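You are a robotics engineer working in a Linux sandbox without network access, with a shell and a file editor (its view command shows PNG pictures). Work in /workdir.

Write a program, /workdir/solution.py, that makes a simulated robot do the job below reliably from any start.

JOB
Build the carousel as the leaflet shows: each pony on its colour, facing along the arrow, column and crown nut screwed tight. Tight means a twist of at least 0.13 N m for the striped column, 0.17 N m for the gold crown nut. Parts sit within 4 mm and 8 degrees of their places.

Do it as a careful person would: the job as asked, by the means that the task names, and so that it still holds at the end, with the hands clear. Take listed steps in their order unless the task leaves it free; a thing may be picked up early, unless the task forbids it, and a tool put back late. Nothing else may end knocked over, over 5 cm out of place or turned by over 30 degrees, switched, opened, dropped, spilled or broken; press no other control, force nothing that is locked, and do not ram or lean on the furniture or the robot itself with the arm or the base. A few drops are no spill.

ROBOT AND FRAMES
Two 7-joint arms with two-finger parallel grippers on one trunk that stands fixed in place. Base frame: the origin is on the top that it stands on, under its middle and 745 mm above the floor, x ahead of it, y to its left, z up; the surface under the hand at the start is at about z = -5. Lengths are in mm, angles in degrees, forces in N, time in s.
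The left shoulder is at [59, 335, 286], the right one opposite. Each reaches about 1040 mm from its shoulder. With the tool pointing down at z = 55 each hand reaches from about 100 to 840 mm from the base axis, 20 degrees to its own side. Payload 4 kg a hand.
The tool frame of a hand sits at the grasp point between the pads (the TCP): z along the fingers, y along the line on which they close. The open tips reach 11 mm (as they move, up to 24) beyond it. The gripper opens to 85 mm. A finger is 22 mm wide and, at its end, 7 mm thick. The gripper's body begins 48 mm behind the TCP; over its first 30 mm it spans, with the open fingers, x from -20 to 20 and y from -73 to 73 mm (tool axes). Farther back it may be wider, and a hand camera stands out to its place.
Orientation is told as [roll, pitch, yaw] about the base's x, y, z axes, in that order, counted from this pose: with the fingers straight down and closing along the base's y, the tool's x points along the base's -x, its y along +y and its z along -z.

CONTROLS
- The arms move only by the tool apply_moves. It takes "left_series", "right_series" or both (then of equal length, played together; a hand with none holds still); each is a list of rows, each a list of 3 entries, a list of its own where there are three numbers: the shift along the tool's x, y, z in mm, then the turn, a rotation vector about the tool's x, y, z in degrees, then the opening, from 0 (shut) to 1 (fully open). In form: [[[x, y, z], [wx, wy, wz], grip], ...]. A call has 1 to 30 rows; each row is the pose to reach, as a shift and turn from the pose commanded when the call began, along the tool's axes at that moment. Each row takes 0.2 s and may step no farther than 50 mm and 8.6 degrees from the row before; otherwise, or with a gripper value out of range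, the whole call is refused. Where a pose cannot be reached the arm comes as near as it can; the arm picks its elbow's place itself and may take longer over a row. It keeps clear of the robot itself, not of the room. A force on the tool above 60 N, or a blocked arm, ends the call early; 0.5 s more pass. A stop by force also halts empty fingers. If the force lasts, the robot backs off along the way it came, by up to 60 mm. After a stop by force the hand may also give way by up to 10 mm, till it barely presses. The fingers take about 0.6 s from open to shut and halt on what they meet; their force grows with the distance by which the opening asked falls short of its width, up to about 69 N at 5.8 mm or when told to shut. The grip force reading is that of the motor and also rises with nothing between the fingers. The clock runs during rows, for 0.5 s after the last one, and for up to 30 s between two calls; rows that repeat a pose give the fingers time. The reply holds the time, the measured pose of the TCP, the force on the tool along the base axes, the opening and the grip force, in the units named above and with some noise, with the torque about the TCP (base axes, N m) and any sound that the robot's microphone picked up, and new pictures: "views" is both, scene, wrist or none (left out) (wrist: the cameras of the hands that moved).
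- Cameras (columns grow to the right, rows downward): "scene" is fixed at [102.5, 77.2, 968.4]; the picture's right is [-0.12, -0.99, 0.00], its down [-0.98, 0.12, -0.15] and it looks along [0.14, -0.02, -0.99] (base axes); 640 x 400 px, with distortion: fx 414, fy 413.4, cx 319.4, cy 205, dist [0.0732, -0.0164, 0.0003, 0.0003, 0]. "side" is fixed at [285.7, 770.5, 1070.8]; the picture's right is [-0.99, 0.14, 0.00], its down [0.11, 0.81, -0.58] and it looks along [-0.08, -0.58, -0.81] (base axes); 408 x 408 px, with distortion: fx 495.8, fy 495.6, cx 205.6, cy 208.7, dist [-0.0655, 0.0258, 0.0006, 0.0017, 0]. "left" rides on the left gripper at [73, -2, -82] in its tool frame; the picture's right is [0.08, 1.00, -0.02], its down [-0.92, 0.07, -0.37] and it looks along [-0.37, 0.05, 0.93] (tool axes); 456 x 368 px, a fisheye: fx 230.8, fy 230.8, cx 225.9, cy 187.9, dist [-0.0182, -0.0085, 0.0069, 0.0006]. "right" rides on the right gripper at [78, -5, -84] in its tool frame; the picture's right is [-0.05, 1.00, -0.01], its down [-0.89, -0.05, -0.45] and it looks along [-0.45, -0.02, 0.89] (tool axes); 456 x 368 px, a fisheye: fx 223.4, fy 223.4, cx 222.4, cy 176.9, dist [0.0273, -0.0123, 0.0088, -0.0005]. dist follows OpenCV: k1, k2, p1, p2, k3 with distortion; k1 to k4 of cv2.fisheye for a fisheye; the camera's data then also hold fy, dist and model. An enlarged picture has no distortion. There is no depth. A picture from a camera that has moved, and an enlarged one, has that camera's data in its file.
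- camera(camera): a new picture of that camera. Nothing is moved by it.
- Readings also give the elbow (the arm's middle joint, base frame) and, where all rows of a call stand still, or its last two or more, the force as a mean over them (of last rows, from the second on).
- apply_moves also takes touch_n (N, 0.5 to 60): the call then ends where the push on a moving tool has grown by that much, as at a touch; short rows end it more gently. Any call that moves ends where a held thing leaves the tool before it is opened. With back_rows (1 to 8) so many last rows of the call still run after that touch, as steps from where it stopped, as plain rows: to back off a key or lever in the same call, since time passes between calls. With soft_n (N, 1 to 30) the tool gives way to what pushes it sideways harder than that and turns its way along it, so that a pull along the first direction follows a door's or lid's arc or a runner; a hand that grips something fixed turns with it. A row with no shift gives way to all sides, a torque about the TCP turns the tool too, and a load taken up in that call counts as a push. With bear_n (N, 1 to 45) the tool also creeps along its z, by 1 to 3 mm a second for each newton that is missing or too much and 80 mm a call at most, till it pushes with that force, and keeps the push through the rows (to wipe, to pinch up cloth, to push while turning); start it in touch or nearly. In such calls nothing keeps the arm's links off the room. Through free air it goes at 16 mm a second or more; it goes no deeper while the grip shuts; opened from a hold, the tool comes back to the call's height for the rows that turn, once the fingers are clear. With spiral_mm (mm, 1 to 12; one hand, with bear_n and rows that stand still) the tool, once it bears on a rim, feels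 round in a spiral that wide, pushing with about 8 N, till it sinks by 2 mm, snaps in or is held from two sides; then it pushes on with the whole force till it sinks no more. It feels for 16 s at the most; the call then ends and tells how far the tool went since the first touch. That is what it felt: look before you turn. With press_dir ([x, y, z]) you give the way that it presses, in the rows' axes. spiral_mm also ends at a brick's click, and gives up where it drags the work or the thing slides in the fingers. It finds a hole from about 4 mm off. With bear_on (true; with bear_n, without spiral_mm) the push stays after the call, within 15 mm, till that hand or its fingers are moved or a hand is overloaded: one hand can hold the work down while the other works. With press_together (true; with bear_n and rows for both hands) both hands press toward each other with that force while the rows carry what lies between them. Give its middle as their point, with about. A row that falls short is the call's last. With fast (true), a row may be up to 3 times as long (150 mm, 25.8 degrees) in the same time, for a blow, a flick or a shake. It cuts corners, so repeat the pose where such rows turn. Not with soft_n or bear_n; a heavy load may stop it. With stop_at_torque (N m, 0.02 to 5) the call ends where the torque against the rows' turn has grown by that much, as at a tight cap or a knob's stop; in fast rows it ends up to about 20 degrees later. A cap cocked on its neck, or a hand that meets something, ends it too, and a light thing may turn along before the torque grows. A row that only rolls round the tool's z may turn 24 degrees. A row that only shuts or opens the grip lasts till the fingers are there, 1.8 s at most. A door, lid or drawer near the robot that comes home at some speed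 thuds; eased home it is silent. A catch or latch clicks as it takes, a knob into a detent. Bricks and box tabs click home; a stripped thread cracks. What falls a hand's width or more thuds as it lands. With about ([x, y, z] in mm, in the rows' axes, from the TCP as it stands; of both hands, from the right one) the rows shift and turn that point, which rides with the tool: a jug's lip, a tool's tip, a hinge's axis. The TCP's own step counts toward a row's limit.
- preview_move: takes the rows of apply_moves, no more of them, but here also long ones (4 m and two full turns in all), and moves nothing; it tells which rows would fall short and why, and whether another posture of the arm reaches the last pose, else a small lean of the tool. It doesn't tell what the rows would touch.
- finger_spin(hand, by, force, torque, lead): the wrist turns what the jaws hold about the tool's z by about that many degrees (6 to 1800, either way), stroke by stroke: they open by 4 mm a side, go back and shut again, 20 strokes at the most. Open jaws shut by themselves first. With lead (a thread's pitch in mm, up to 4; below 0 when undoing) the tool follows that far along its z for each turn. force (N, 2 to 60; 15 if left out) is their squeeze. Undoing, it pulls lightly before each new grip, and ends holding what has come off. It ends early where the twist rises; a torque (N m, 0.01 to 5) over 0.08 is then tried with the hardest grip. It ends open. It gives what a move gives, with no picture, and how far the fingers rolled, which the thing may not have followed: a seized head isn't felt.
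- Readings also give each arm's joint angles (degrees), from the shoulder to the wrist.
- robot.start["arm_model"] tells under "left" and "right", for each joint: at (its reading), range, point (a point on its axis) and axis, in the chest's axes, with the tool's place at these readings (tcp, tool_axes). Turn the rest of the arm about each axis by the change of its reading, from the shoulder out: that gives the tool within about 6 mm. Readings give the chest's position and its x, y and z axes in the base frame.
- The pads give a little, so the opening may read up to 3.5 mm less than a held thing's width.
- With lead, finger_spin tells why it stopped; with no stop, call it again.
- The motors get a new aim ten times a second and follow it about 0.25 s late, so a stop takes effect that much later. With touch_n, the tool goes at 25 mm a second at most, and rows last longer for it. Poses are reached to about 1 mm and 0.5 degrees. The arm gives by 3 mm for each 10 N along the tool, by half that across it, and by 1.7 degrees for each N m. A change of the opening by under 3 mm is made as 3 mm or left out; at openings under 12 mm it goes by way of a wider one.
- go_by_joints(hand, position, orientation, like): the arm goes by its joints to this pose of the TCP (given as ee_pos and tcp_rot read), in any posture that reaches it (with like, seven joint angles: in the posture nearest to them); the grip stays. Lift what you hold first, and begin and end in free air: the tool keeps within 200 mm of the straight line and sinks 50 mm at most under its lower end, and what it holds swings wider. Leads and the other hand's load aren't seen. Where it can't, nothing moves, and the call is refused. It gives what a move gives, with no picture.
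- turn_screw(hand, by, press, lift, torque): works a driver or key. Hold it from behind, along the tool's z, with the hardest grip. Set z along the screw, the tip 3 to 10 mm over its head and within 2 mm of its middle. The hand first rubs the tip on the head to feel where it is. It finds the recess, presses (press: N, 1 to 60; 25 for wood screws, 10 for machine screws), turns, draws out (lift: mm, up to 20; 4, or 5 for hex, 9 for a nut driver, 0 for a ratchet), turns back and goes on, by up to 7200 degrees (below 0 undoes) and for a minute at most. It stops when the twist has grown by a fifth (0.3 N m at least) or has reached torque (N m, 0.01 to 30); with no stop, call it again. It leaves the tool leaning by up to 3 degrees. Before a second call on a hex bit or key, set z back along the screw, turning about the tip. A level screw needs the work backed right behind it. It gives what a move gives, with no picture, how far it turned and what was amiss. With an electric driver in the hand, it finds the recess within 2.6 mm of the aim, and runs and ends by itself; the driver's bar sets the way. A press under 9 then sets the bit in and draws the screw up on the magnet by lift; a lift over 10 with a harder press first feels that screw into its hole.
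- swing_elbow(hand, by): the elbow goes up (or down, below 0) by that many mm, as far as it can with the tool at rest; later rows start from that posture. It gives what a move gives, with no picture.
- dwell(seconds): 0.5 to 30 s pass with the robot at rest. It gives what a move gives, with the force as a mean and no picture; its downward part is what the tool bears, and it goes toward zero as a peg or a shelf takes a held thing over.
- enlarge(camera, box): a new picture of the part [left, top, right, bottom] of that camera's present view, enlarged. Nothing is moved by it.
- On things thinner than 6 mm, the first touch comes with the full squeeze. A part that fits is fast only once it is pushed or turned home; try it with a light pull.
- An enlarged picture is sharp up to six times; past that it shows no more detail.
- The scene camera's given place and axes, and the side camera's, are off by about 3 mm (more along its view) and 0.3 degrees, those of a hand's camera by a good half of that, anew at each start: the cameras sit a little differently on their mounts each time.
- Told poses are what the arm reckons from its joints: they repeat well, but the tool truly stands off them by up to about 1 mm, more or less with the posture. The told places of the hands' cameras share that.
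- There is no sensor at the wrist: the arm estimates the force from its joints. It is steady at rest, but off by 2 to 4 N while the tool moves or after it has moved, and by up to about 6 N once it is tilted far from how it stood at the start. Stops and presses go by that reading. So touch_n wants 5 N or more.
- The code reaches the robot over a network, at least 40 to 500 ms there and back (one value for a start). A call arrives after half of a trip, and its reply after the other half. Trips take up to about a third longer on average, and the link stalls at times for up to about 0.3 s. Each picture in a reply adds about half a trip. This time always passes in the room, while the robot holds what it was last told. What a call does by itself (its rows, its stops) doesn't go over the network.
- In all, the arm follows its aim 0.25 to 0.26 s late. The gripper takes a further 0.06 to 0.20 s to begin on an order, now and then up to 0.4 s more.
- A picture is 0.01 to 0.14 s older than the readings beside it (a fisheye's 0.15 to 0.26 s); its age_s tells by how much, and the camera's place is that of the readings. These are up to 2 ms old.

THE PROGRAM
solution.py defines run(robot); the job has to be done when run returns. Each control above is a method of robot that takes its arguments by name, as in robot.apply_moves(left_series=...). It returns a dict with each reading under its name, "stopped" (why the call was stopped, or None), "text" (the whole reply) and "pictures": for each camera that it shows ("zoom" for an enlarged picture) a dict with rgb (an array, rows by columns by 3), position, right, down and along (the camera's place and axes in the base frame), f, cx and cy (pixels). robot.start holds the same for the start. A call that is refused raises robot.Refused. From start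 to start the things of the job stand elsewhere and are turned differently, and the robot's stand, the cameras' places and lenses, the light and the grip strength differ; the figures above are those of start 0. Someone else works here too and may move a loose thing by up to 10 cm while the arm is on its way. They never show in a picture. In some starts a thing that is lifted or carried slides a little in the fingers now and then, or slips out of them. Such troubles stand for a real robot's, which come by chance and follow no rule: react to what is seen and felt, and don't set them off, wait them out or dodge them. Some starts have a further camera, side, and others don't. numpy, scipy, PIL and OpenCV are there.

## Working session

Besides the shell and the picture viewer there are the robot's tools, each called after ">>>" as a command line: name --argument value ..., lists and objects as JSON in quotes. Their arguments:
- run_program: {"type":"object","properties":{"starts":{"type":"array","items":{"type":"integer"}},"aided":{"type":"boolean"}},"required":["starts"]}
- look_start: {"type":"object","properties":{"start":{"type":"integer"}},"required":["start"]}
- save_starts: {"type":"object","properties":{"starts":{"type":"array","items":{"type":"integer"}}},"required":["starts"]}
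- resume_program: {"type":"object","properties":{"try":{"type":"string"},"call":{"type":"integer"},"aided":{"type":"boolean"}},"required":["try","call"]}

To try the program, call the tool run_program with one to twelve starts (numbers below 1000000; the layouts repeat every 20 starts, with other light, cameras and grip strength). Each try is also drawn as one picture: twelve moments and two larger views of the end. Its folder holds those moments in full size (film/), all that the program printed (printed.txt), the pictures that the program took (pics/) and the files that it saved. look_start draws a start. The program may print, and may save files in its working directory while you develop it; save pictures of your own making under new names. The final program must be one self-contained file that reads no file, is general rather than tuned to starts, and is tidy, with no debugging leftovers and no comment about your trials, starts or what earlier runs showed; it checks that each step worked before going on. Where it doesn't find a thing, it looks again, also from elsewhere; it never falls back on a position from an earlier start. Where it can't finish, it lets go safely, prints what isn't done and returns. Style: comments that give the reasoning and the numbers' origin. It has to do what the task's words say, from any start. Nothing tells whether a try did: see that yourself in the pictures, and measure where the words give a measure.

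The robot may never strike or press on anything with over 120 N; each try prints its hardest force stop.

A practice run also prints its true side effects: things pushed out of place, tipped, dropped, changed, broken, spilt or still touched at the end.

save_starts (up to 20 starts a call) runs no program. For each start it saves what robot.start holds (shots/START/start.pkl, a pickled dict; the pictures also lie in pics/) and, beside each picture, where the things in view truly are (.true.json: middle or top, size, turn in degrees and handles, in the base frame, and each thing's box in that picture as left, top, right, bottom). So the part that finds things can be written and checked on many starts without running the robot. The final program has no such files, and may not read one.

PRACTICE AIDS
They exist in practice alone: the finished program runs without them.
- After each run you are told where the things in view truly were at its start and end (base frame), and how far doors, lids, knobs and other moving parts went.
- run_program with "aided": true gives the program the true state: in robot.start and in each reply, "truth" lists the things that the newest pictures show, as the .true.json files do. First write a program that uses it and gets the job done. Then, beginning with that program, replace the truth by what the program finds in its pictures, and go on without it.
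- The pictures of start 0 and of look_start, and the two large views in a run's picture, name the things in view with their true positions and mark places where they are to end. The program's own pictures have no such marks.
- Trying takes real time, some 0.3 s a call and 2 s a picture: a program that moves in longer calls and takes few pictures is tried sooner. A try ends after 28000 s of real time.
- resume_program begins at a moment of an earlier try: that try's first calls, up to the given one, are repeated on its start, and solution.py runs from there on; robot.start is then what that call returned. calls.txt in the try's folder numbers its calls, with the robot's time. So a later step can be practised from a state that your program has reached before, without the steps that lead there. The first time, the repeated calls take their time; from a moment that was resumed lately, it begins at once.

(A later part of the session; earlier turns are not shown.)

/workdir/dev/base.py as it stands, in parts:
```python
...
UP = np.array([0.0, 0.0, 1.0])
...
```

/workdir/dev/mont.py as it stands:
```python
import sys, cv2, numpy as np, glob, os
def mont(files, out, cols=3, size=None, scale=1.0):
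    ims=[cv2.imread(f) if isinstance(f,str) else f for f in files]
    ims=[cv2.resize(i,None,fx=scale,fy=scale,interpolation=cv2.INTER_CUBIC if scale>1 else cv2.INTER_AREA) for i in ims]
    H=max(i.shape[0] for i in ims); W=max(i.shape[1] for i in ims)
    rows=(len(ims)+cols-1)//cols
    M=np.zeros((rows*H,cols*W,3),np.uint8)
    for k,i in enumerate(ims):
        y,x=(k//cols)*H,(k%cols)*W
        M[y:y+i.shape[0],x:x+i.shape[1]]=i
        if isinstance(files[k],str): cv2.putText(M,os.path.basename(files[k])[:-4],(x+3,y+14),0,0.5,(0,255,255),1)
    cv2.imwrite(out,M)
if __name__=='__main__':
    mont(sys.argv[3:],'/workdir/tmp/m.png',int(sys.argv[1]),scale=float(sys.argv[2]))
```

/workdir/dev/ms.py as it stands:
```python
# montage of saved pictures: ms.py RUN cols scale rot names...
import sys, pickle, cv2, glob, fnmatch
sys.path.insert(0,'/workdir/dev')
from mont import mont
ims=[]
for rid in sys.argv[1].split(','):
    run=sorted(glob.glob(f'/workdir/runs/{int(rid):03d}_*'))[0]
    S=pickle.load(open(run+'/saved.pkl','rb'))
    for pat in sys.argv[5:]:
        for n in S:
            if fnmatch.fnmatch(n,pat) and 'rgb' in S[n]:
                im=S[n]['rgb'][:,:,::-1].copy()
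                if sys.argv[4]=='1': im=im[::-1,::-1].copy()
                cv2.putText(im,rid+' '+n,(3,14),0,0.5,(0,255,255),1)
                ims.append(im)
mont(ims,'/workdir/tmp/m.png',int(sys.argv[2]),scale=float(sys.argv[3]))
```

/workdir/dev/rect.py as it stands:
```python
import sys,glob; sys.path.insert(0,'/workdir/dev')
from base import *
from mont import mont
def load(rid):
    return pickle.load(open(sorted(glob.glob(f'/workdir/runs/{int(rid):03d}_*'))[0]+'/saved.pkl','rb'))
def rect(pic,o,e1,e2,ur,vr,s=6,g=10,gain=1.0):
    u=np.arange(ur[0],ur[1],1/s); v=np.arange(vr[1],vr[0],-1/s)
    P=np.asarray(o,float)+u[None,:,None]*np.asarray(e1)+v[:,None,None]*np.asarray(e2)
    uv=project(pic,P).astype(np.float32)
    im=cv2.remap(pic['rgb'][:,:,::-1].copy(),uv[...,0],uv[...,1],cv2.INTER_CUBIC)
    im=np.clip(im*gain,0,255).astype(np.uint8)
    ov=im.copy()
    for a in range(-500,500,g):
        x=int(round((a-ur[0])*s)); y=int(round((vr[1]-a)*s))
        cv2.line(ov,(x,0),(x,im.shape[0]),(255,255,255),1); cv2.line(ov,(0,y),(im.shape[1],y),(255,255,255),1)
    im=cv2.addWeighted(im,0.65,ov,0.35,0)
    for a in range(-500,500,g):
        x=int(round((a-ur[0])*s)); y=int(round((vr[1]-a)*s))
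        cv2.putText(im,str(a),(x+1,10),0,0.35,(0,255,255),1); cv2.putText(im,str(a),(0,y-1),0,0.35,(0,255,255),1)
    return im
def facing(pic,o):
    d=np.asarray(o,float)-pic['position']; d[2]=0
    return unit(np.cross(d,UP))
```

>>> run_program --starts '[1,2,4,5,9,14,15,19]' --aided true

```text
start 1: the program ran to its end; ended at 64 s after 45 calls; force stops 0; side effects: none; picture: runs/010_start1/film.png
truly, at the start (base frame, mm): pink carousel pony middle [239.0, 244.0, 52.0], turned -79.0 degrees; teal carousel pony middle [256.0, 153.0, 52.0], turned -79.0 degrees; purple carousel pony middle [334.0, 168.0, 52.0], turned -79.0 degrees; yellow carousel pony middle [316.0, 259.0, 52.0], turned -79.0 degrees; striped canopy middle [433.0, -187.0, 25.0], turned -126.0 degrees; blue pennant middle [282.0, 314.0, 3.0], turned -8.0 degrees; striped column middle [312.0, -112.0, 69.0], turned -60.0 degrees; gold crown nut middle [250.0, -86.0, 15.0], turned 156.0 degrees; carousel leaflet middle [630.0, 6.0, 129.0], turned -79.0 degrees; carousel platform middle [336.0, 11.0, 20.0], turned -79.0 degrees; green work board middle [354.0, 15.0, 6.0], turned -79.0 degrees; toilet roll middle [574.0, 376.0, 45.0], turned -72.0 degrees; pink t-shirt middle [476.0, -445.0, 28.0], its own corners (two of the hem, then the upper outer ends) [[496.0, -522.0, -2.0], [474.0, -453.0, -2.0], [563.0, -378.0, -3.0], [411.0, -514.0, -3.0]], the middle of its top edge [482.0, -359.0, 1.0], 20% lying open
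truly, at the end (base frame, mm): pink carousel pony middle [239.0, 244.0, 52.0], turned -79.0 degrees; teal carousel pony middle [256.0, 153.0, 52.0], turned -79.0 degrees; purple carousel pony middle [334.0, 168.0, 52.0], turned -79.0 degrees; yellow carousel pony middle [316.0, 259.0, 52.0], turned -79.0 degrees; striped canopy middle [433.0, -187.0, 25.0], turned -126.0 degrees; blue pennant middle [282.0, 314.0, 3.0], turned -8.0 degrees; striped column middle [312.0, -112.0, 69.0], turned -60.0 degrees; gold crown nut middle [250.0, -86.0, 15.0], turned 156.0 degrees; carousel platform middle [336.0, 11.0, 20.0], turned -79.0 degrees; green work board middle [354.0, 15.0, 6.0], turned -79.0 degrees; toilet roll middle [574.0, 376.0, 45.0], turned -72.0 degrees; carousel leaflet middle [630.0, 6.0, 129.0], turned -79.0 degrees

start 2: the program ran to its end; ended at 63 s after 45 calls; force stops 0; side effects: none; picture: runs/010_start2/film.png
truly, at the start (base frame, mm): pink carousel pony middle [225.0, 239.0, 50.0], turned -81.0 degrees; teal carousel pony middle [240.0, 146.0, 50.0], turned -81.0 degrees; purple carousel pony middle [319.0, 159.0, 50.0], turned -81.0 degrees; yellow carousel pony middle [304.0, 252.0, 50.0], turned -81.0 degrees; striped canopy middle [432.0, -182.0, 23.0], turned -16.0 degrees; blue pennant middle [264.0, 330.0, -2.0], turned 18.0 degrees; striped column middle [280.0, -150.0, 67.0], turned 47.0 degrees; gold crown nut middle [164.0, -126.0, 6.0], turned 90.0 degrees; carousel leaflet middle [579.0, 122.0, 126.0], turned -82.0 degrees; pink t-shirt middle [443.0, -461.0, 25.0], its own corners (two of the hem, then the upper outer ends) [[461.0, -538.0, -5.0], [441.0, -469.0, -5.0], [532.0, -397.0,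 -5.0], [377.0, -528.0, -5.0]], the middle of its top edge [452.0, -375.0, -1.0], 20% lying open; carousel platform middle [317.0, -1.0, 17.0], turned -81.0 degrees; green work board middle [336.0, 2.0, 3.0], turned -81.0 degrees; succulent middle [391.0, 487.0, 46.0], turned -137.0 degrees; water jug middle [243.0, -458.0, 59.0], turned -59.0 degrees
truly, at the end (base frame, mm): pink carousel pony middle [225.0, 239.0, 50.0], turned -81.0 degrees; teal carousel pony middle [240.0, 146.0, 50.0], turned -81.0 degrees; purple carousel pony middle [319.0, 159.0, 50.0], turned -81.0 degrees; yellow carousel pony middle [304.0, 252.0, 50.0], turned -81.0 degrees; striped canopy middle [432.0, -182.0, 23.0], turned -16.0 degrees; blue pennant middle [264.0, 330.0, -2.0], turned 18.0 degrees; striped column middle [280.0, -150.0, 67.0], turned 47.0 degrees; gold crown nut middle [164.0, -126.0, 6.0], turned 90.0 degrees; carousel platform middle [317.0, -1.0, 17.0], turned -81.0 degrees; green work board middle [336.0, 2.0, 3.0], turned -81.0 degrees; carousel leaflet middle [579.0, 122.0, 126.0], turned -82.0 degrees; water jug middle [243.0, -458.0, 59.0], turned -59.0 degrees; succulent middle [391.0, 487.0, 46.0], turned -137.0 degrees; skittle middle [151.0, 488.0, 73.0], turned -158.0 degrees; pink t-shirt middle [443.0, -461.0, 25.0], its own corners (two of the hem, then the upper outer ends) [[461.0, -538.0, -5.0], [441.0, -469.0, -5.0], [532.0, -397.0, -5.0], [377.0, -528.0, -5.0]], the middle of its top edge [452.0, -375.0, -1.0], 20% lying open

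start 4: the program ran to its end; ended at 71 s after 45 calls; force stops 0; side effects: none; picture: runs/010_start4/film.png
truly, at the start (base frame, mm): pink carousel pony middle [333.0, 144.0, 53.0], turned -98.0 degrees; teal carousel pony middle [252.0, 156.0, 53.0], turned -98.0 degrees; purple carousel pony middle [239.0, 61.0, 53.0], turned -98.0 degrees; yellow carousel pony middle [319.0, 50.0, 53.0], turned -98.0 degrees; striped canopy middle [297.0, -328.0, 26.0], turned 107.0 degrees; blue pennant middle [389.0, 103.0, 5.0], turned -70.0 degrees; striped column middle [162.0, -245.0, 71.0], turned 86.0 degrees; gold crown nut middle [116.0, -207.0, 7.0], turned 164.0 degrees; carousel leaflet middle [548.0, -125.0, 128.0], turned -95.0 degrees; pink t-shirt middle [252.0, -581.0, 28.0], its own corners (two of the hem, then the upper outer ends) [[245.0, -660.0, -3.0], [247.0, -587.0, -3.0], [356.0, -546.0, -3.0], [168.0, -625.0, -3.0]], the middle of its top edge [285.0, -501.0, 1.0], 20% lying open; toy giraffe middle [597.0, 243.0, 55.0], turned 117.0 degrees; green work board middle [288.0, -106.0, 6.0], turned -98.0 degrees; carousel platform middle [269.0, -104.0, 20.0], turned -98.0 degrees
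truly, at the end (base frame, mm): pink carousel pony middle [333.0, 144.0, 53.0], turned -98.0 degrees; teal carousel pony middle [252.0, 156.0, 53.0], turned -98.0 degrees; purple carousel pony middle [239.0, 61.0, 53.0], turned -98.0 degrees; yellow carousel pony middle [319.0, 50.0, 53.0], turned -98.0 degrees; striped canopy middle [297.0, -328.0, 26.0], turned 107.0 degrees; blue pennant middle [389.0, 103.0, 5.0], turned -70.0 degrees; striped column middle [162.0, -245.0, 71.0], turned 86.0 degrees; gold crown nut middle [116.0, -207.0, 7.0], turned 164.0 degrees; carousel platform middle [269.0, -104.0, 20.0], turned -98.0 degrees; green work board middle [288.0, -106.0, 6.0], turned -98.0 degrees; soap dispenser middle [369.0, 342.0, 78.0], turned -43.0 degrees; carousel leaflet middle [548.0, -125.0, 128.0], turned -95.0 degrees; pink t-shirt middle [252.0, -581.0, 28.0], its own corners (two of the hem, then the upper outer ends) [[245.0, -660.0, -3.0], [247.0, -587.0, -3.0], [356.0, -546.0, -3.0], [168.0, -625.0, -3.0]], the middle of its top edge [285.0, -501.0, 1.0], 20% lying open; toy giraffe middle [597.0, 243.0, 55.0], turned 117.0 degrees; toilet roll middle [-21.0, -540.0, 45.0], turned -176.0 degrees

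start 5: the program ran to its end; ended at 64 s after 46 calls; force stops 0; side effects: none; picture: runs/010_start5/film.png
truly, at the start (base frame, mm): pink carousel pony middle [234.0, 187.0, 49.0], turned -87.0 degrees; teal carousel pony middle [238.0, 91.0, 48.0], turned -87.0 degrees; purple carousel pony middle [320.0, 95.0, 49.0], turned -87.0 degrees; yellow carousel pony middle [315.0, 191.0, 49.0], turned -87.0 degrees; striped canopy middle [363.0, -249.0, 22.0], turned 123.0 degrees; blue pennant middle [454.0, 62.0, -1.0], turned -149.0 degrees; striped column middle [237.0, -231.0, 65.0], turned 101.0 degrees; gold crown nut middle [120.0, -122.0, 6.0], turned 60.0 degrees; carousel leaflet middle [581.0, 26.0, 125.0], turned -87.0 degrees; succulent middle [571.0, 361.0, 45.0], turned -9.0 degrees; green work board middle [317.0, -65.0, 2.0], turned -87.0 degrees; carousel platform middle [298.0, -66.0, 16.0], turned -87.0 degrees; water jug middle [321.0, 427.0, 57.0], turned 147.0 degrees; book middle [606.0, -494.0, 95.0], turned -172.0 degrees; pink t-shirt middle [369.0, -538.0, 24.0], its own corners (two of the hem, then the upper outer ends) [[377.0, -617.0, -6.0], [365.0, -545.0, -6.0], [465.0, -484.0, -7.0], [294.0, -596.0, -7.0]], the middle of its top edge [387.0, -453.0, -3.0], 20% lying open
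truly, at the end (base frame, mm): pink carousel pony middle [234.0, 187.0, 49.0], turned -87.0 degrees; teal carousel pony middle [238.0, 91.0, 48.0], turned -87.0 degrees; purple carousel pony middle [320.0, 95.0, 49.0], turned -87.0 degrees; yellow carousel pony middle [315.0, 191.0, 49.0], turned -87.0 degrees; striped canopy middle [363.0, -249.0, 22.0], turned 123.0 degrees; blue pennant middle [454.0, 62.0, -1.0], turned -149.0 degrees; striped column middle [237.0, -231.0, 65.0], turned 101.0 degrees; gold crown nut middle [120.0, -122.0, 6.0], turned 60.0 degrees; carousel platform middle [298.0, -66.0, 16.0], turned -87.0 degrees; green work board middle [317.0, -65.0, 2.0], turned -87.0 degrees; carousel leaflet middle [581.0, 26.0, 125.0], turned -87.0 degrees; water jug middle [321.0, 427.0, 57.0], turned 147.0 degrees; pink t-shirt middle [369.0, -538.0, 24.0], its own corners (two of the hem, then the upper outer ends) [[377.0, -617.0, -6.0], [365.0, -545.0, -6.0], [465.0, -484.0, -7.0], [294.0, -596.0, -7.0]], the middle of its top edge [387.0, -453.0, -3.0], 20% lying open; succulent middle [571.0, 361.0, 45.0], turned -9.0 degrees

start 9: the program ran to its end; ended at 61 s after 45 calls; force stops 0; side effects: none; picture: runs/010_start9/film.png
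truly, at the start (base frame, mm): pink carousel pony middle [189.0, 303.0, 47.0], turned -78.0 degrees; teal carousel pony middle [208.0, 210.0, 47.0], turned -78.0 degrees; purple carousel pony middle [287.0, 226.0, 47.0], turned -78.0 degrees; yellow carousel pony middle [268.0, 319.0, 47.0], turned -78.0 degrees; striped canopy middle [392.0, -144.0, 21.0], turned 77.0 degrees; blue pennant middle [379.0, 212.0, 1.0], turned -52.0 degrees; striped column middle [259.0, -86.0, 63.0], turned 8.0 degrees; gold crown nut middle [201.0, -15.0, 11.0], turned -29.0 degrees; carousel leaflet middle [588.0, 47.0, 125.0], turned -79.0 degrees; green work board middle [309.0, 70.0, 2.0], turned -78.0 degrees; carousel platform middle [291.0, 66.0, 15.0], turned -78.0 degrees; skittle middle [602.0, -319.0, 71.0], turned 38.0 degrees; pink t-shirt middle [434.0, -389.0, 24.0], its own corners (two of the hem, then the upper outer ends) [[455.0, -466.0, -6.0], [432.0, -397.0, -7.0], [521.0, -321.0, -7.0], [370.0, -458.0, -7.0]], the middle of its top edge [440.0, -303.0, -3.0], 20% lying open
truly, at the end (base frame, mm): pink carousel pony middle [189.0, 303.0, 47.0], turned -78.0 degrees; teal carousel pony middle [208.0, 210.0, 47.0], turned -78.0 degrees; purple carousel pony middle [287.0, 226.0, 47.0], turned -78.0 degrees; yellow carousel pony middle [268.0, 319.0, 47.0], turned -78.0 degrees; striped canopy middle [392.0, -144.0, 21.0], turned 77.0 degrees; blue pennant middle [379.0, 212.0, 1.0], turned -52.0 degrees; striped column middle [259.0, -86.0, 63.0], turned 8.0 degrees; gold crown nut middle [201.0, -15.0, 11.0], turned -29.0 degrees; carousel platform middle [291.0, 66.0, 15.0], turned -78.0 degrees; green work board middle [309.0, 70.0, 2.0], turned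 -78.0 degrees; toy giraffe middle [113.0, 517.0, 52.0], turned 27.0 degrees; carousel leaflet middle [588.0, 47.0, 125.0], turned -79.0 degrees

start 14: the program ran to its end; ended at 53 s after 44 calls; force stops 0; side effects: none; picture: runs/010_start14/film.png
truly, at the start (base frame, mm): pink carousel pony middle [326.0, 234.0, 54.0], turned -82.0 degrees; teal carousel pony middle [244.0, 222.0, 54.0], turned -82.0 degrees; purple carousel pony middle [258.0, 126.0, 54.0], turned -82.0 degrees; yellow carousel pony middle [340.0, 138.0, 54.0], turned -82.0 degrees; striped canopy middle [463.0, -230.0, 26.0], turned 58.0 degrees; blue pennant middle [424.0, 287.0, 5.0], turned 108.0 degrees; striped column middle [309.0, -165.0, 71.0], turned 175.0 degrees; gold crown nut middle [166.0, -92.0, 10.0], turned 175.0 degrees; carousel leaflet middle [615.0, 16.0, 129.0], turned -82.0 degrees; carousel platform middle [334.0, -25.0, 20.0], turned -82.0 degrees; green work board middle [353.0, -23.0, 6.0], turned -82.0 degrees; succulent middle [582.0, 375.0, 49.0], turned -62.0 degrees; pink t-shirt middle [452.0, -488.0, 28.0], its own corners (two of the hem, then the upper outer ends) [[469.0, -566.0, -2.0], [450.0, -496.0, -2.0], [543.0, -425.0, -3.0], [384.0, -554.0, -3.0]], the middle of its top edge [463.0, -402.0, 1.0], 20% lying open
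truly, at the end (base frame, mm): pink carousel pony middle [326.0, 234.0, 54.0], turned -82.0 degrees; teal carousel pony middle [244.0, 222.0, 54.0], turned -82.0 degrees; purple carousel pony middle [258.0, 126.0, 54.0], turned -82.0 degrees; yellow carousel pony middle [340.0, 138.0, 54.0], turned -82.0 degrees; striped canopy middle [463.0, -230.0, 26.0], turned 58.0 degrees; blue pennant middle [424.0, 287.0, 5.0], turned 108.0 degrees; striped column middle [309.0, -165.0, 71.0], turned 175.0 degrees; gold crown nut middle [166.0, -92.0, 10.0], turned 175.0 degrees; carousel platform middle [334.0, -25.0, 20.0], turned -82.0 degrees; green work board middle [353.0, -23.0, 6.0], turned -82.0 degrees; carousel leaflet middle [615.0, 16.0, 129.0], turned -82.0 degrees; succulent middle [582.0, 375.0, 49.0], turned -62.0 degrees; pink t-shirt middle [452.0, -488.0, 28.0], its own corners (two of the hem, then the upper outer ends) [[469.0, -566.0, -2.0], [450.0, -496.0, -2.0], [543.0, -425.0, -3.0], [384.0, -554.0, -3.0]], the middle of its top edge [463.0, -402.0, 1.0], 20% lying open

start 15: the program ran to its end; ended at 81 s after 46 calls; force stops 0; side effects: none; picture: runs/010_start15/film.png
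truly, at the start (base frame, mm): pink carousel pony middle [356.0, 172.0, 45.0], turned -96.0 degrees; teal carousel pony middle [276.0, 180.0, 45.0], turned -96.0 degrees; purple carousel pony middle [365.0, 265.0, 45.0], turned -96.0 degrees; yellow carousel pony middle [286.0, 273.0, 45.0], turned -96.0 degrees; striped canopy middle [343.0, -204.0, 19.0], turned 110.0 degrees; blue pennant middle [448.0, 246.0, -1.0], turned -115.0 degrees; striped column middle [235.0, -131.0, 61.0], turned -109.0 degrees; gold crown nut middle [85.0, -108.0, 3.0], turned -173.0 degrees; water jug middle [525.0, 475.0, 56.0], turned -90.0 degrees; carousel leaflet middle [584.0, -26.0, 123.0], turned -93.0 degrees; carousel platform middle [313.0, 20.0, 13.0], turned -96.0 degrees; green work board middle [331.0, 18.0, 0.0], turned -96.0 degrees; pink t-shirt middle [315.0, -458.0, 22.0], its own corners (two of the hem, then the upper outer ends) [[312.0, -537.0, -8.0], [311.0, -464.0, -8.0], [418.0, -418.0, -8.0], [233.0, -505.0, -8.0]], the middle of its top edge [346.0, -377.0, -5.0], 20% lying open
truly, at the end (base frame, mm): pink carousel pony middle [356.0, 172.0, 45.0], turned -96.0 degrees; teal carousel pony middle [276.0, 180.0, 45.0], turned -96.0 degrees; purple carousel pony middle [365.0, 265.0, 45.0], turned -96.0 degrees; yellow carousel pony middle [286.0, 273.0, 45.0], turned -96.0 degrees; striped canopy middle [343.0, -204.0, 19.0], turned 110.0 degrees; blue pennant middle [448.0, 246.0, -1.0], turned -115.0 degrees; striped column middle [235.0, -131.0, 61.0], turned -109.0 degrees; gold crown nut middle [85.0, -108.0, 3.0], turned -173.0 degrees; carousel platform middle [313.0, 20.0, 13.0], turned -96.0 degrees; green work board middle [331.0, 18.0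, 0.0], turned -96.0 degrees; carousel leaflet middle [584.0, -26.0, 123.0], turned -93.0 degrees; water jug middle [525.0, 475.0, 56.0], turned -90.0 degrees; pink t-shirt middle [315.0, -458.0, 22.0], its own corners (two of the hem, then the upper outer ends) [[312.0, -537.0, -8.0], [311.0, -464.0, -8.0], [418.0, -418.0, -8.0], [233.0, -505.0, -8.0]], the middle of its top edge [346.0, -377.0, -5.0], 20% lying open

start 19: the program ran to its end; ended at 60 s after 45 calls; force stops 0; side effects: none; picture: runs/010_start19/film.png
truly, at the start (base frame, mm): pink carousel pony middle [133.0, 186.0, 52.0], turned -81.0 degrees; teal carousel pony middle [148.0, 92.0, 52.0], turned -81.0 degrees; purple carousel pony middle [228.0, 104.0, 52.0], turned -81.0 degrees; yellow carousel pony middle [213.0, 197.0, 52.0], turned -81.0 degrees; striped canopy middle [299.0, -248.0, 26.0], turned 84.0 degrees; blue pennant middle [333.0, 243.0, 5.0], turned 86.0 degrees; striped column middle [186.0, -207.0, 68.0], turned -145.0 degrees; gold crown nut middle [98.0, -100.0, 12.0], turned -128.0 degrees; carousel leaflet middle [509.0, 8.0, 131.0], turned -82.0 degrees; pink t-shirt middle [348.0, -518.0, 30.0], its own corners (two of the hem, then the upper outer ends) [[365.0, -595.0, 0.0], [345.0, -525.0, 0.0], [438.0, -453.0, 0.0], [281.0, -584.0, 0.0]], the middle of its top edge [357.0, -431.0, 4.0], 20% lying open; green work board middle [243.0, -53.0, 8.0], turned -81.0 degrees; carousel platform middle [224.0, -56.0, 21.0], turned -81.0 degrees
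truly, at the end (base frame, mm): pink carousel pony middle [133.0, 186.0, 52.0], turned -81.0 degrees; teal carousel pony middle [148.0, 92.0, 52.0], turned -81.0 degrees; purple carousel pony middle [228.0, 104.0, 52.0], turned -81.0 degrees; yellow carousel pony middle [213.0, 197.0, 52.0], turned -81.0 degrees; striped canopy middle [299.0, -248.0, 26.0], turned 84.0 degrees; blue pennant middle [333.0, 243.0, 5.0], turned 86.0 degrees; striped column middle [186.0, -207.0, 68.0], turned -145.0 degrees; gold crown nut middle [98.0, -100.0, 12.0], turned -128.0 degrees; carousel platform middle [224.0, -56.0, 21.0], turned -81.0 degrees; green work board middle [243.0, -53.0, 8.0], turned -81.0 degrees; carousel leaflet middle [509.0, 8.0, 131.0], turned -82.0 degrees; humidifier tank middle [297.0, 442.0, 59.0], turned -19.0 degrees; succulent middle [116.0, -517.0, 51.0], turned 113.0 degrees; pink t-shirt middle [348.0, -518.0, 30.0], its own corners (two of the hem, then the upper outer ends) [[365.0, -595.0, 0.0], [345.0, -525.0, 0.0], [438.0, -453.0, 0.0], [281.0, -584.0, 0.0]], the middle of its top edge [357.0, -431.0, 4.0], 20% lying open
```

```bash
cd /workdir; ls runs; python3 dev/ms.py 9,10,11,12,13,14,15,16,17 8 0.44 0 r_plat1 r_nut r_f1 l_wide l_pen l_yel l_plat2 l_fing
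```

```text
002_start0
003_start0
004_start0
005_start0
006_start0
007_start0
008_start0
009_start0
010_start1
010_start14
010_start15
010_start19
010_start2
010_start4
010_start5
010_start9Traceback (most recent call last):
  File "/workdir/dev/ms.py", line 7, in <module>
    run=sorted(glob.glob(f'/workdir/runs/{int(rid):03d}_*'))[0]
        ~~~~~~~~~~~~~~~~~~~~~~~~~~~~~~~~~~~~~~~~~~~~~~~~~~~~^^^
IndexError: list index out of range
```

View /workdir/tmp/m.png

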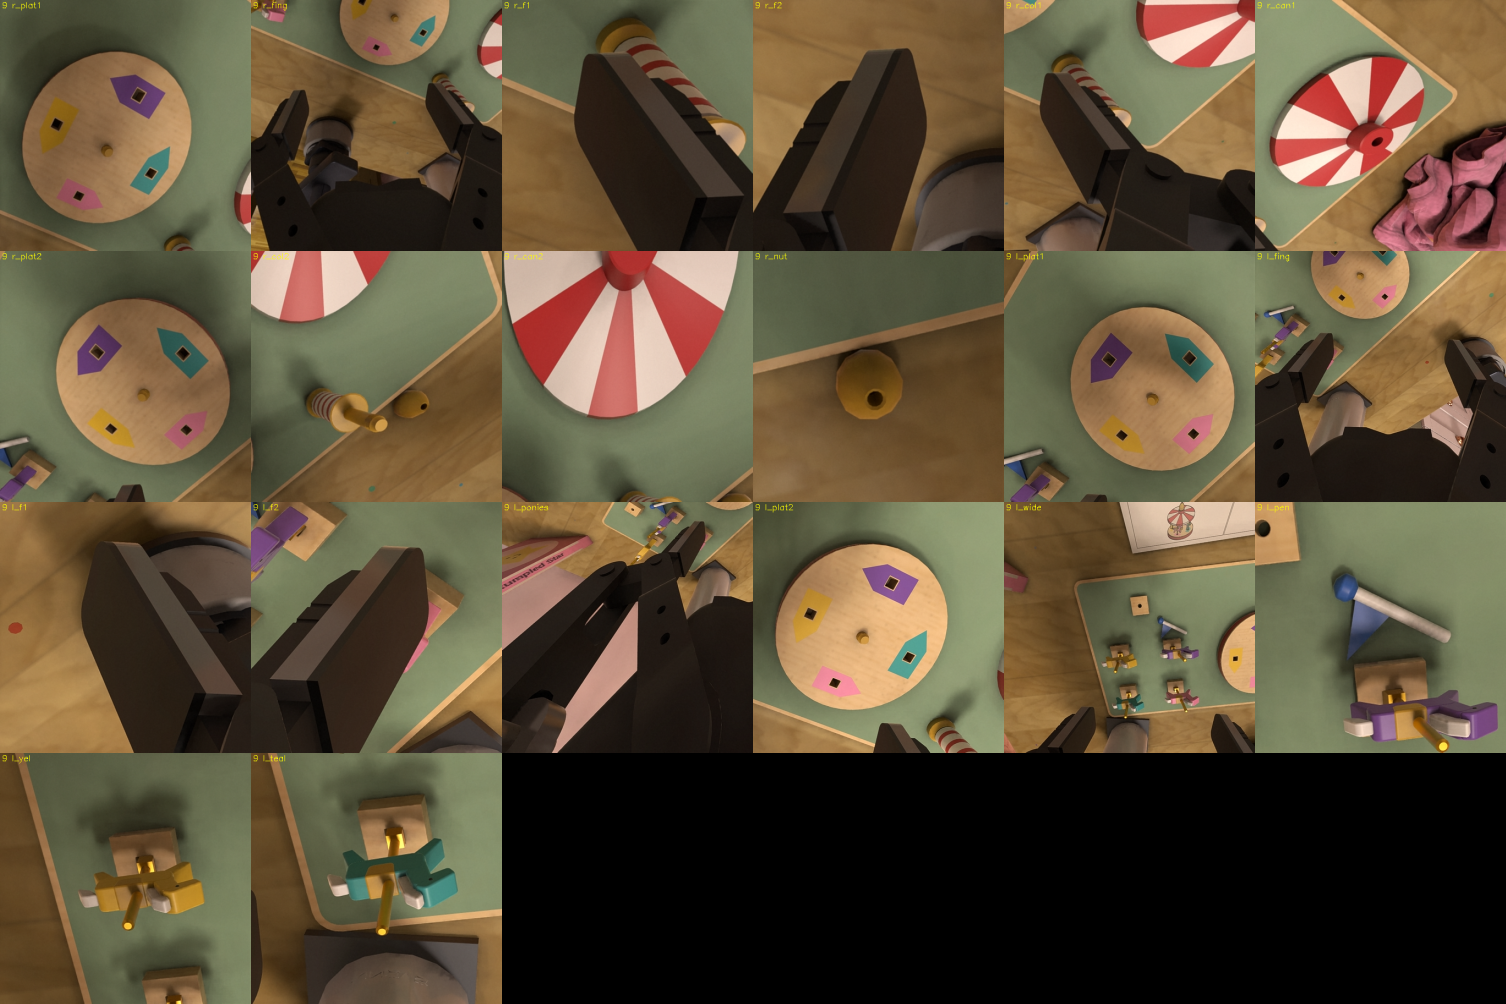

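```bash
cd /workdir; cat > dev/ms.py <<'EOF'
# montage of saved pictures: ms.py RUN[:start],... cols scale rot names...
import sys, pickle, cv2, glob, fnmatch
sys.path.insert(0,'/workdir/dev')
from mont import mont
def dirs(spec):
    out=[]
    for rid in spec.split(','):
        a,_,b=rid.partition(':')
        out+=sorted(glob.glob(f'/workdir/runs/{int(a):03d}_start{b or "*"}'),key=lambda d:int(d.split('start')[-1]))
    return out
if __name__=='__main__':
  ims=[]
  for run in dirs(sys.argv[1]):
    S=pickle.load(open(run+'/saved.pkl','rb'))
    for pat in sys.argv[5:]:
        for n in S:
            if fnmatch.fnmatch(n,pat) and 'rgb' in S[n]:
                im=S[n]['rgb'][:,:,::-1].copy()
                if sys.argv[4]=='1': im=im[::-1,::-1].copy()
                cv2.putText(im,run.split('start')[-1]+' '+n,(3,20),0,0.8,(0,255,255),2)
                ims.append(im)
  mont(ims,'/workdir/tmp/m.png',int(sys.argv[2]),scale=float(sys.argv[3]))
EOF
python3 dev/ms.py 9,10 3 0.8 0 s_leaf; cp tmp/m.png tmp/m1.png;  python3 dev/ms.py 10 8 0.42 0 r_nut l_wide l_plat2 r_f1; cat runs/010*/printed.txt
```

```text
(no output)
```

View /workdir/tmp/m1.png

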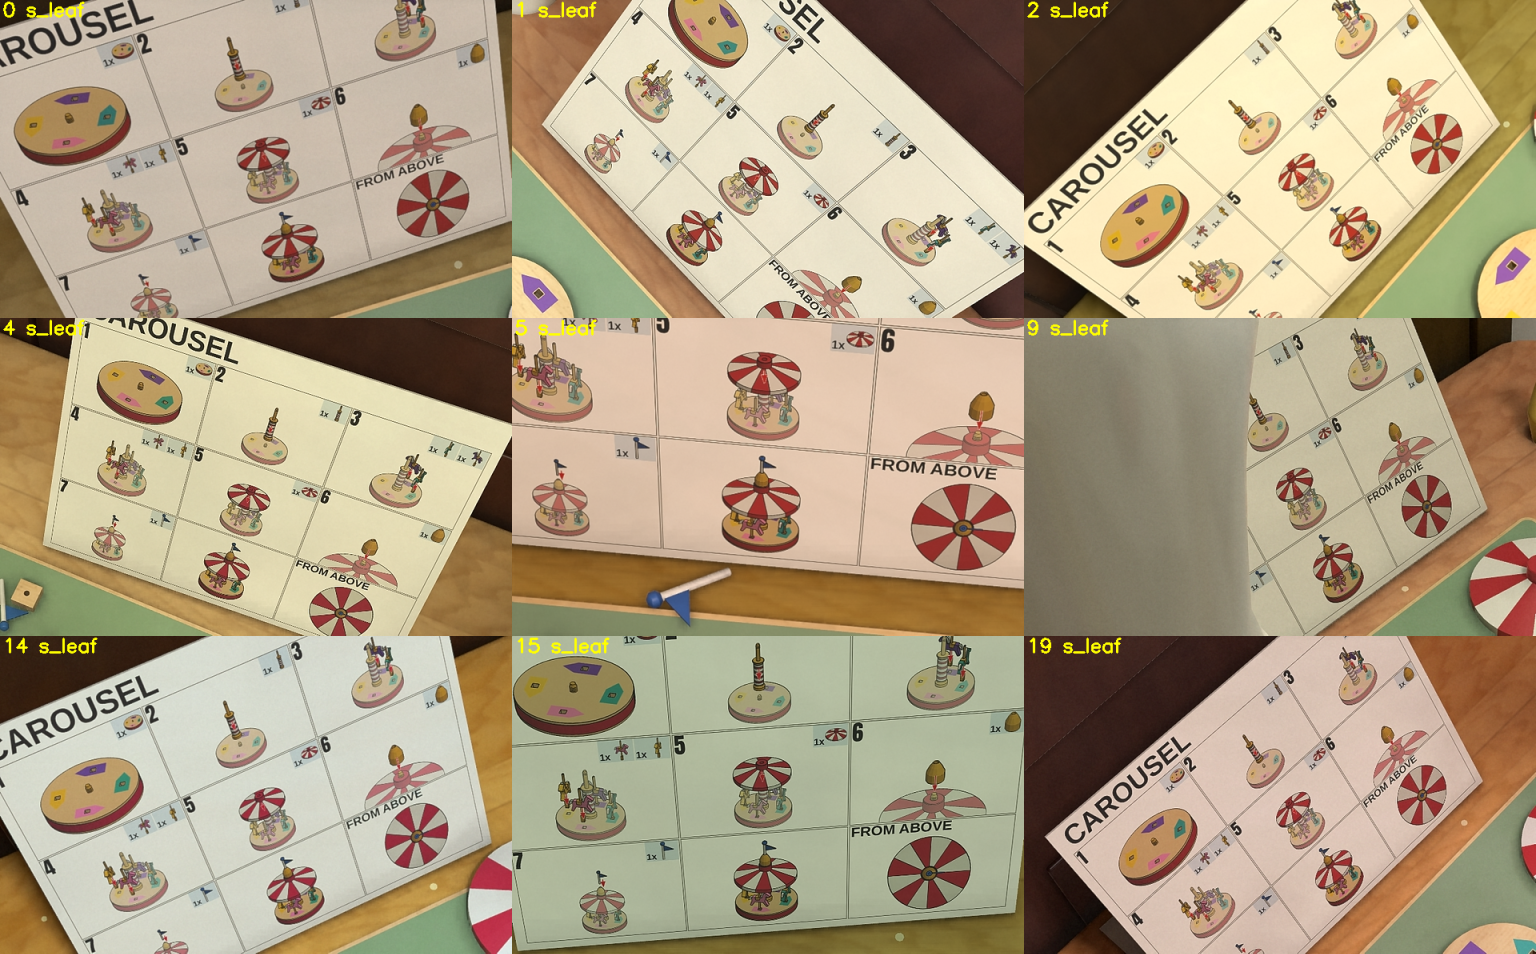

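View /workdir/tmp/m.png

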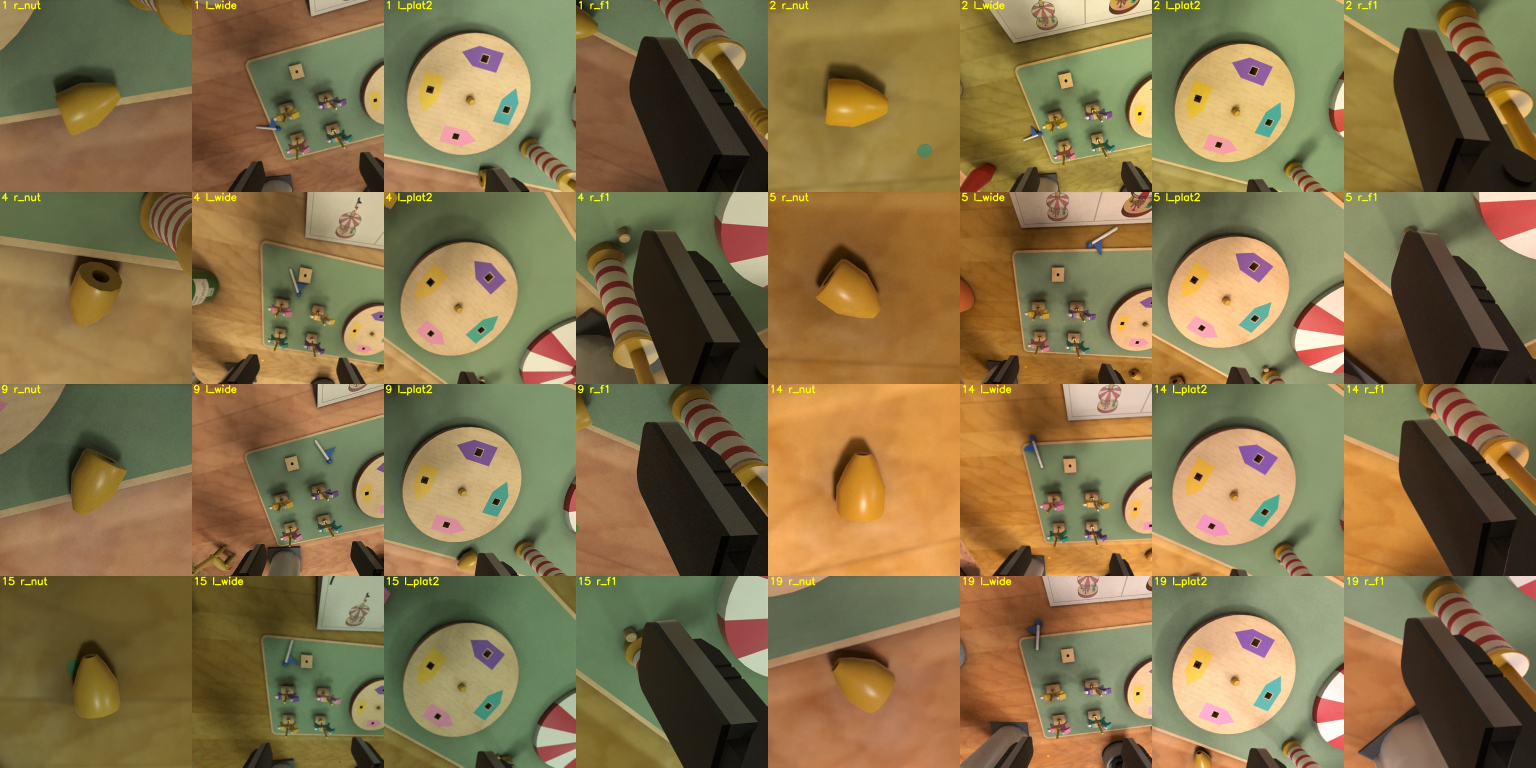

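```bash
cd /workdir
cat > dev/t1.py <<'EOF'
from rect import *
S=load(9); S4=load(4)
e=np.array([math.cos(math.radians(-80)),math.sin(math.radians(-80)),0]); n=np.cross(UP,e)
a=rect(S['l_plat2'],[293,73,22.4],e,n,(-85,85),(-85,85),4.4,10)
ex=np.array([math.cos(math.radians(159)),math.sin(math.radians(159)),0]); ez=np.cross(ex,UP)
b=rect(S['l_pen'],np.array([320,253,4.5])-12*ex-29.5*ez,ex,ez,(-10,35),(-5,65),9,5)
o=[401,-142,0.4]; c=rect(S4['can'],o,facing(S4['can'],o),UP,(-85,20),(-5,55),4.4,10)
o=[293,73,0.4]; d=rect(S4['stud'],o,facing(S4['stud'],o),UP,(-12,12),(18,40),9,5)
g=rect(S4['plat'],o,facing(S4['plat'],o),UP,(-85,20),(-5,45),4.4,10)
W=max(i.shape[1] for i in (c,d,g)); c=np.vstack([np.pad(i,((0,3),(0,W-i.shape[1]),(0,0))) for i in (c,d,g)])
H=max(i.shape[0] for i in (a,b,c))
top=np.hstack([np.pad(i,((0,H-i.shape[0]),(0,4),(0,0))) for i in (a,b,c)])
cv2.imwrite('tmp/m.png',top)
cv2.imwrite('tmp/m1.png',rect(S['l_wide'],[312,77,13.7],e,n,(-300,-140),(-100,120),3,10))
P=dict(body=[(-16,59.5),(12.5,59.3),(20.3,50),(14,43.4),(-8.5,45.2),(-16.7,49)],hind=[(-16.7,49),(-22.8,33.5),(-18,31.7),(-8.5,45.2)],front=[(14,43.4),(22.8,29.5),(26.8,32),(20,46.5)],neck=[(12.5,59.3),(16.7,72.2),(24.2,64.6),(20.3,50)],head=[(19,73),(22,76),(35.2,65.5),(32.3,61),(24.2,64.6)],mane=[(8,61),(11.5,74),(18.3,80.5),(20.3,77),(16.7,72),(12,60.3)],tail=[(-15.3,61),(-21.3,62),(-26.7,50.5),(-25.5,49.7),(-18,55)],saddle=[(-6,51.7),(5.5,51),(7,60.5),(-6,61.5)])
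t=math.radians(4.0)
for k,v in P.items():
    v=np.array(v); h=3 if k in('mane','tail') else 5
    v=np.array([0,101])+(v-[0,101])*(1-h/193)-[-0.7,0]
    print(k,np.c_[v[:,0]*math.cos(t)-v[:,1]*math.sin(t),v[:,0]*math.sin(t)+v[:,1]*math.cos(t)].round(1).tolist())
EOF
python3 dev/t1.py
```

```text
body [[-19.1, 59.4], [8.6, 61.1], [16.8, 52.6], [11.2, 45.8], [-10.8, 46.0], [-19.0, 49.1]]
hind [[-19.0, 49.1], [-23.9, 33.7], [-19.1, 32.2], [-10.8, 46.0]]
front [[11.2, 45.8], [20.7, 32.9], [24.4, 35.6], [16.8, 49.2]]
neck [[8.6, 61.1], [11.8, 74.0], [19.6, 67.1], [16.8, 52.6]]
head [[14.0, 74.9], [16.7, 78.0], [30.3, 68.7], [27.8, 64.1], [19.6, 67.1]]
mane [[4.3, 62.1], [6.8, 75.1], [13.0, 81.9], [15.2, 78.6], [12.0, 73.5], [8.2, 61.7]]
tail [[-18.6, 60.5], [-24.6, 61.0], [-29.1, 49.4], [-27.9, 48.7], [-20.9, 54.4]]
saddle [[-8.8, 52.5], [2.4, 52.6], [3.2, 61.9], [-9.5, 62.0]]
```

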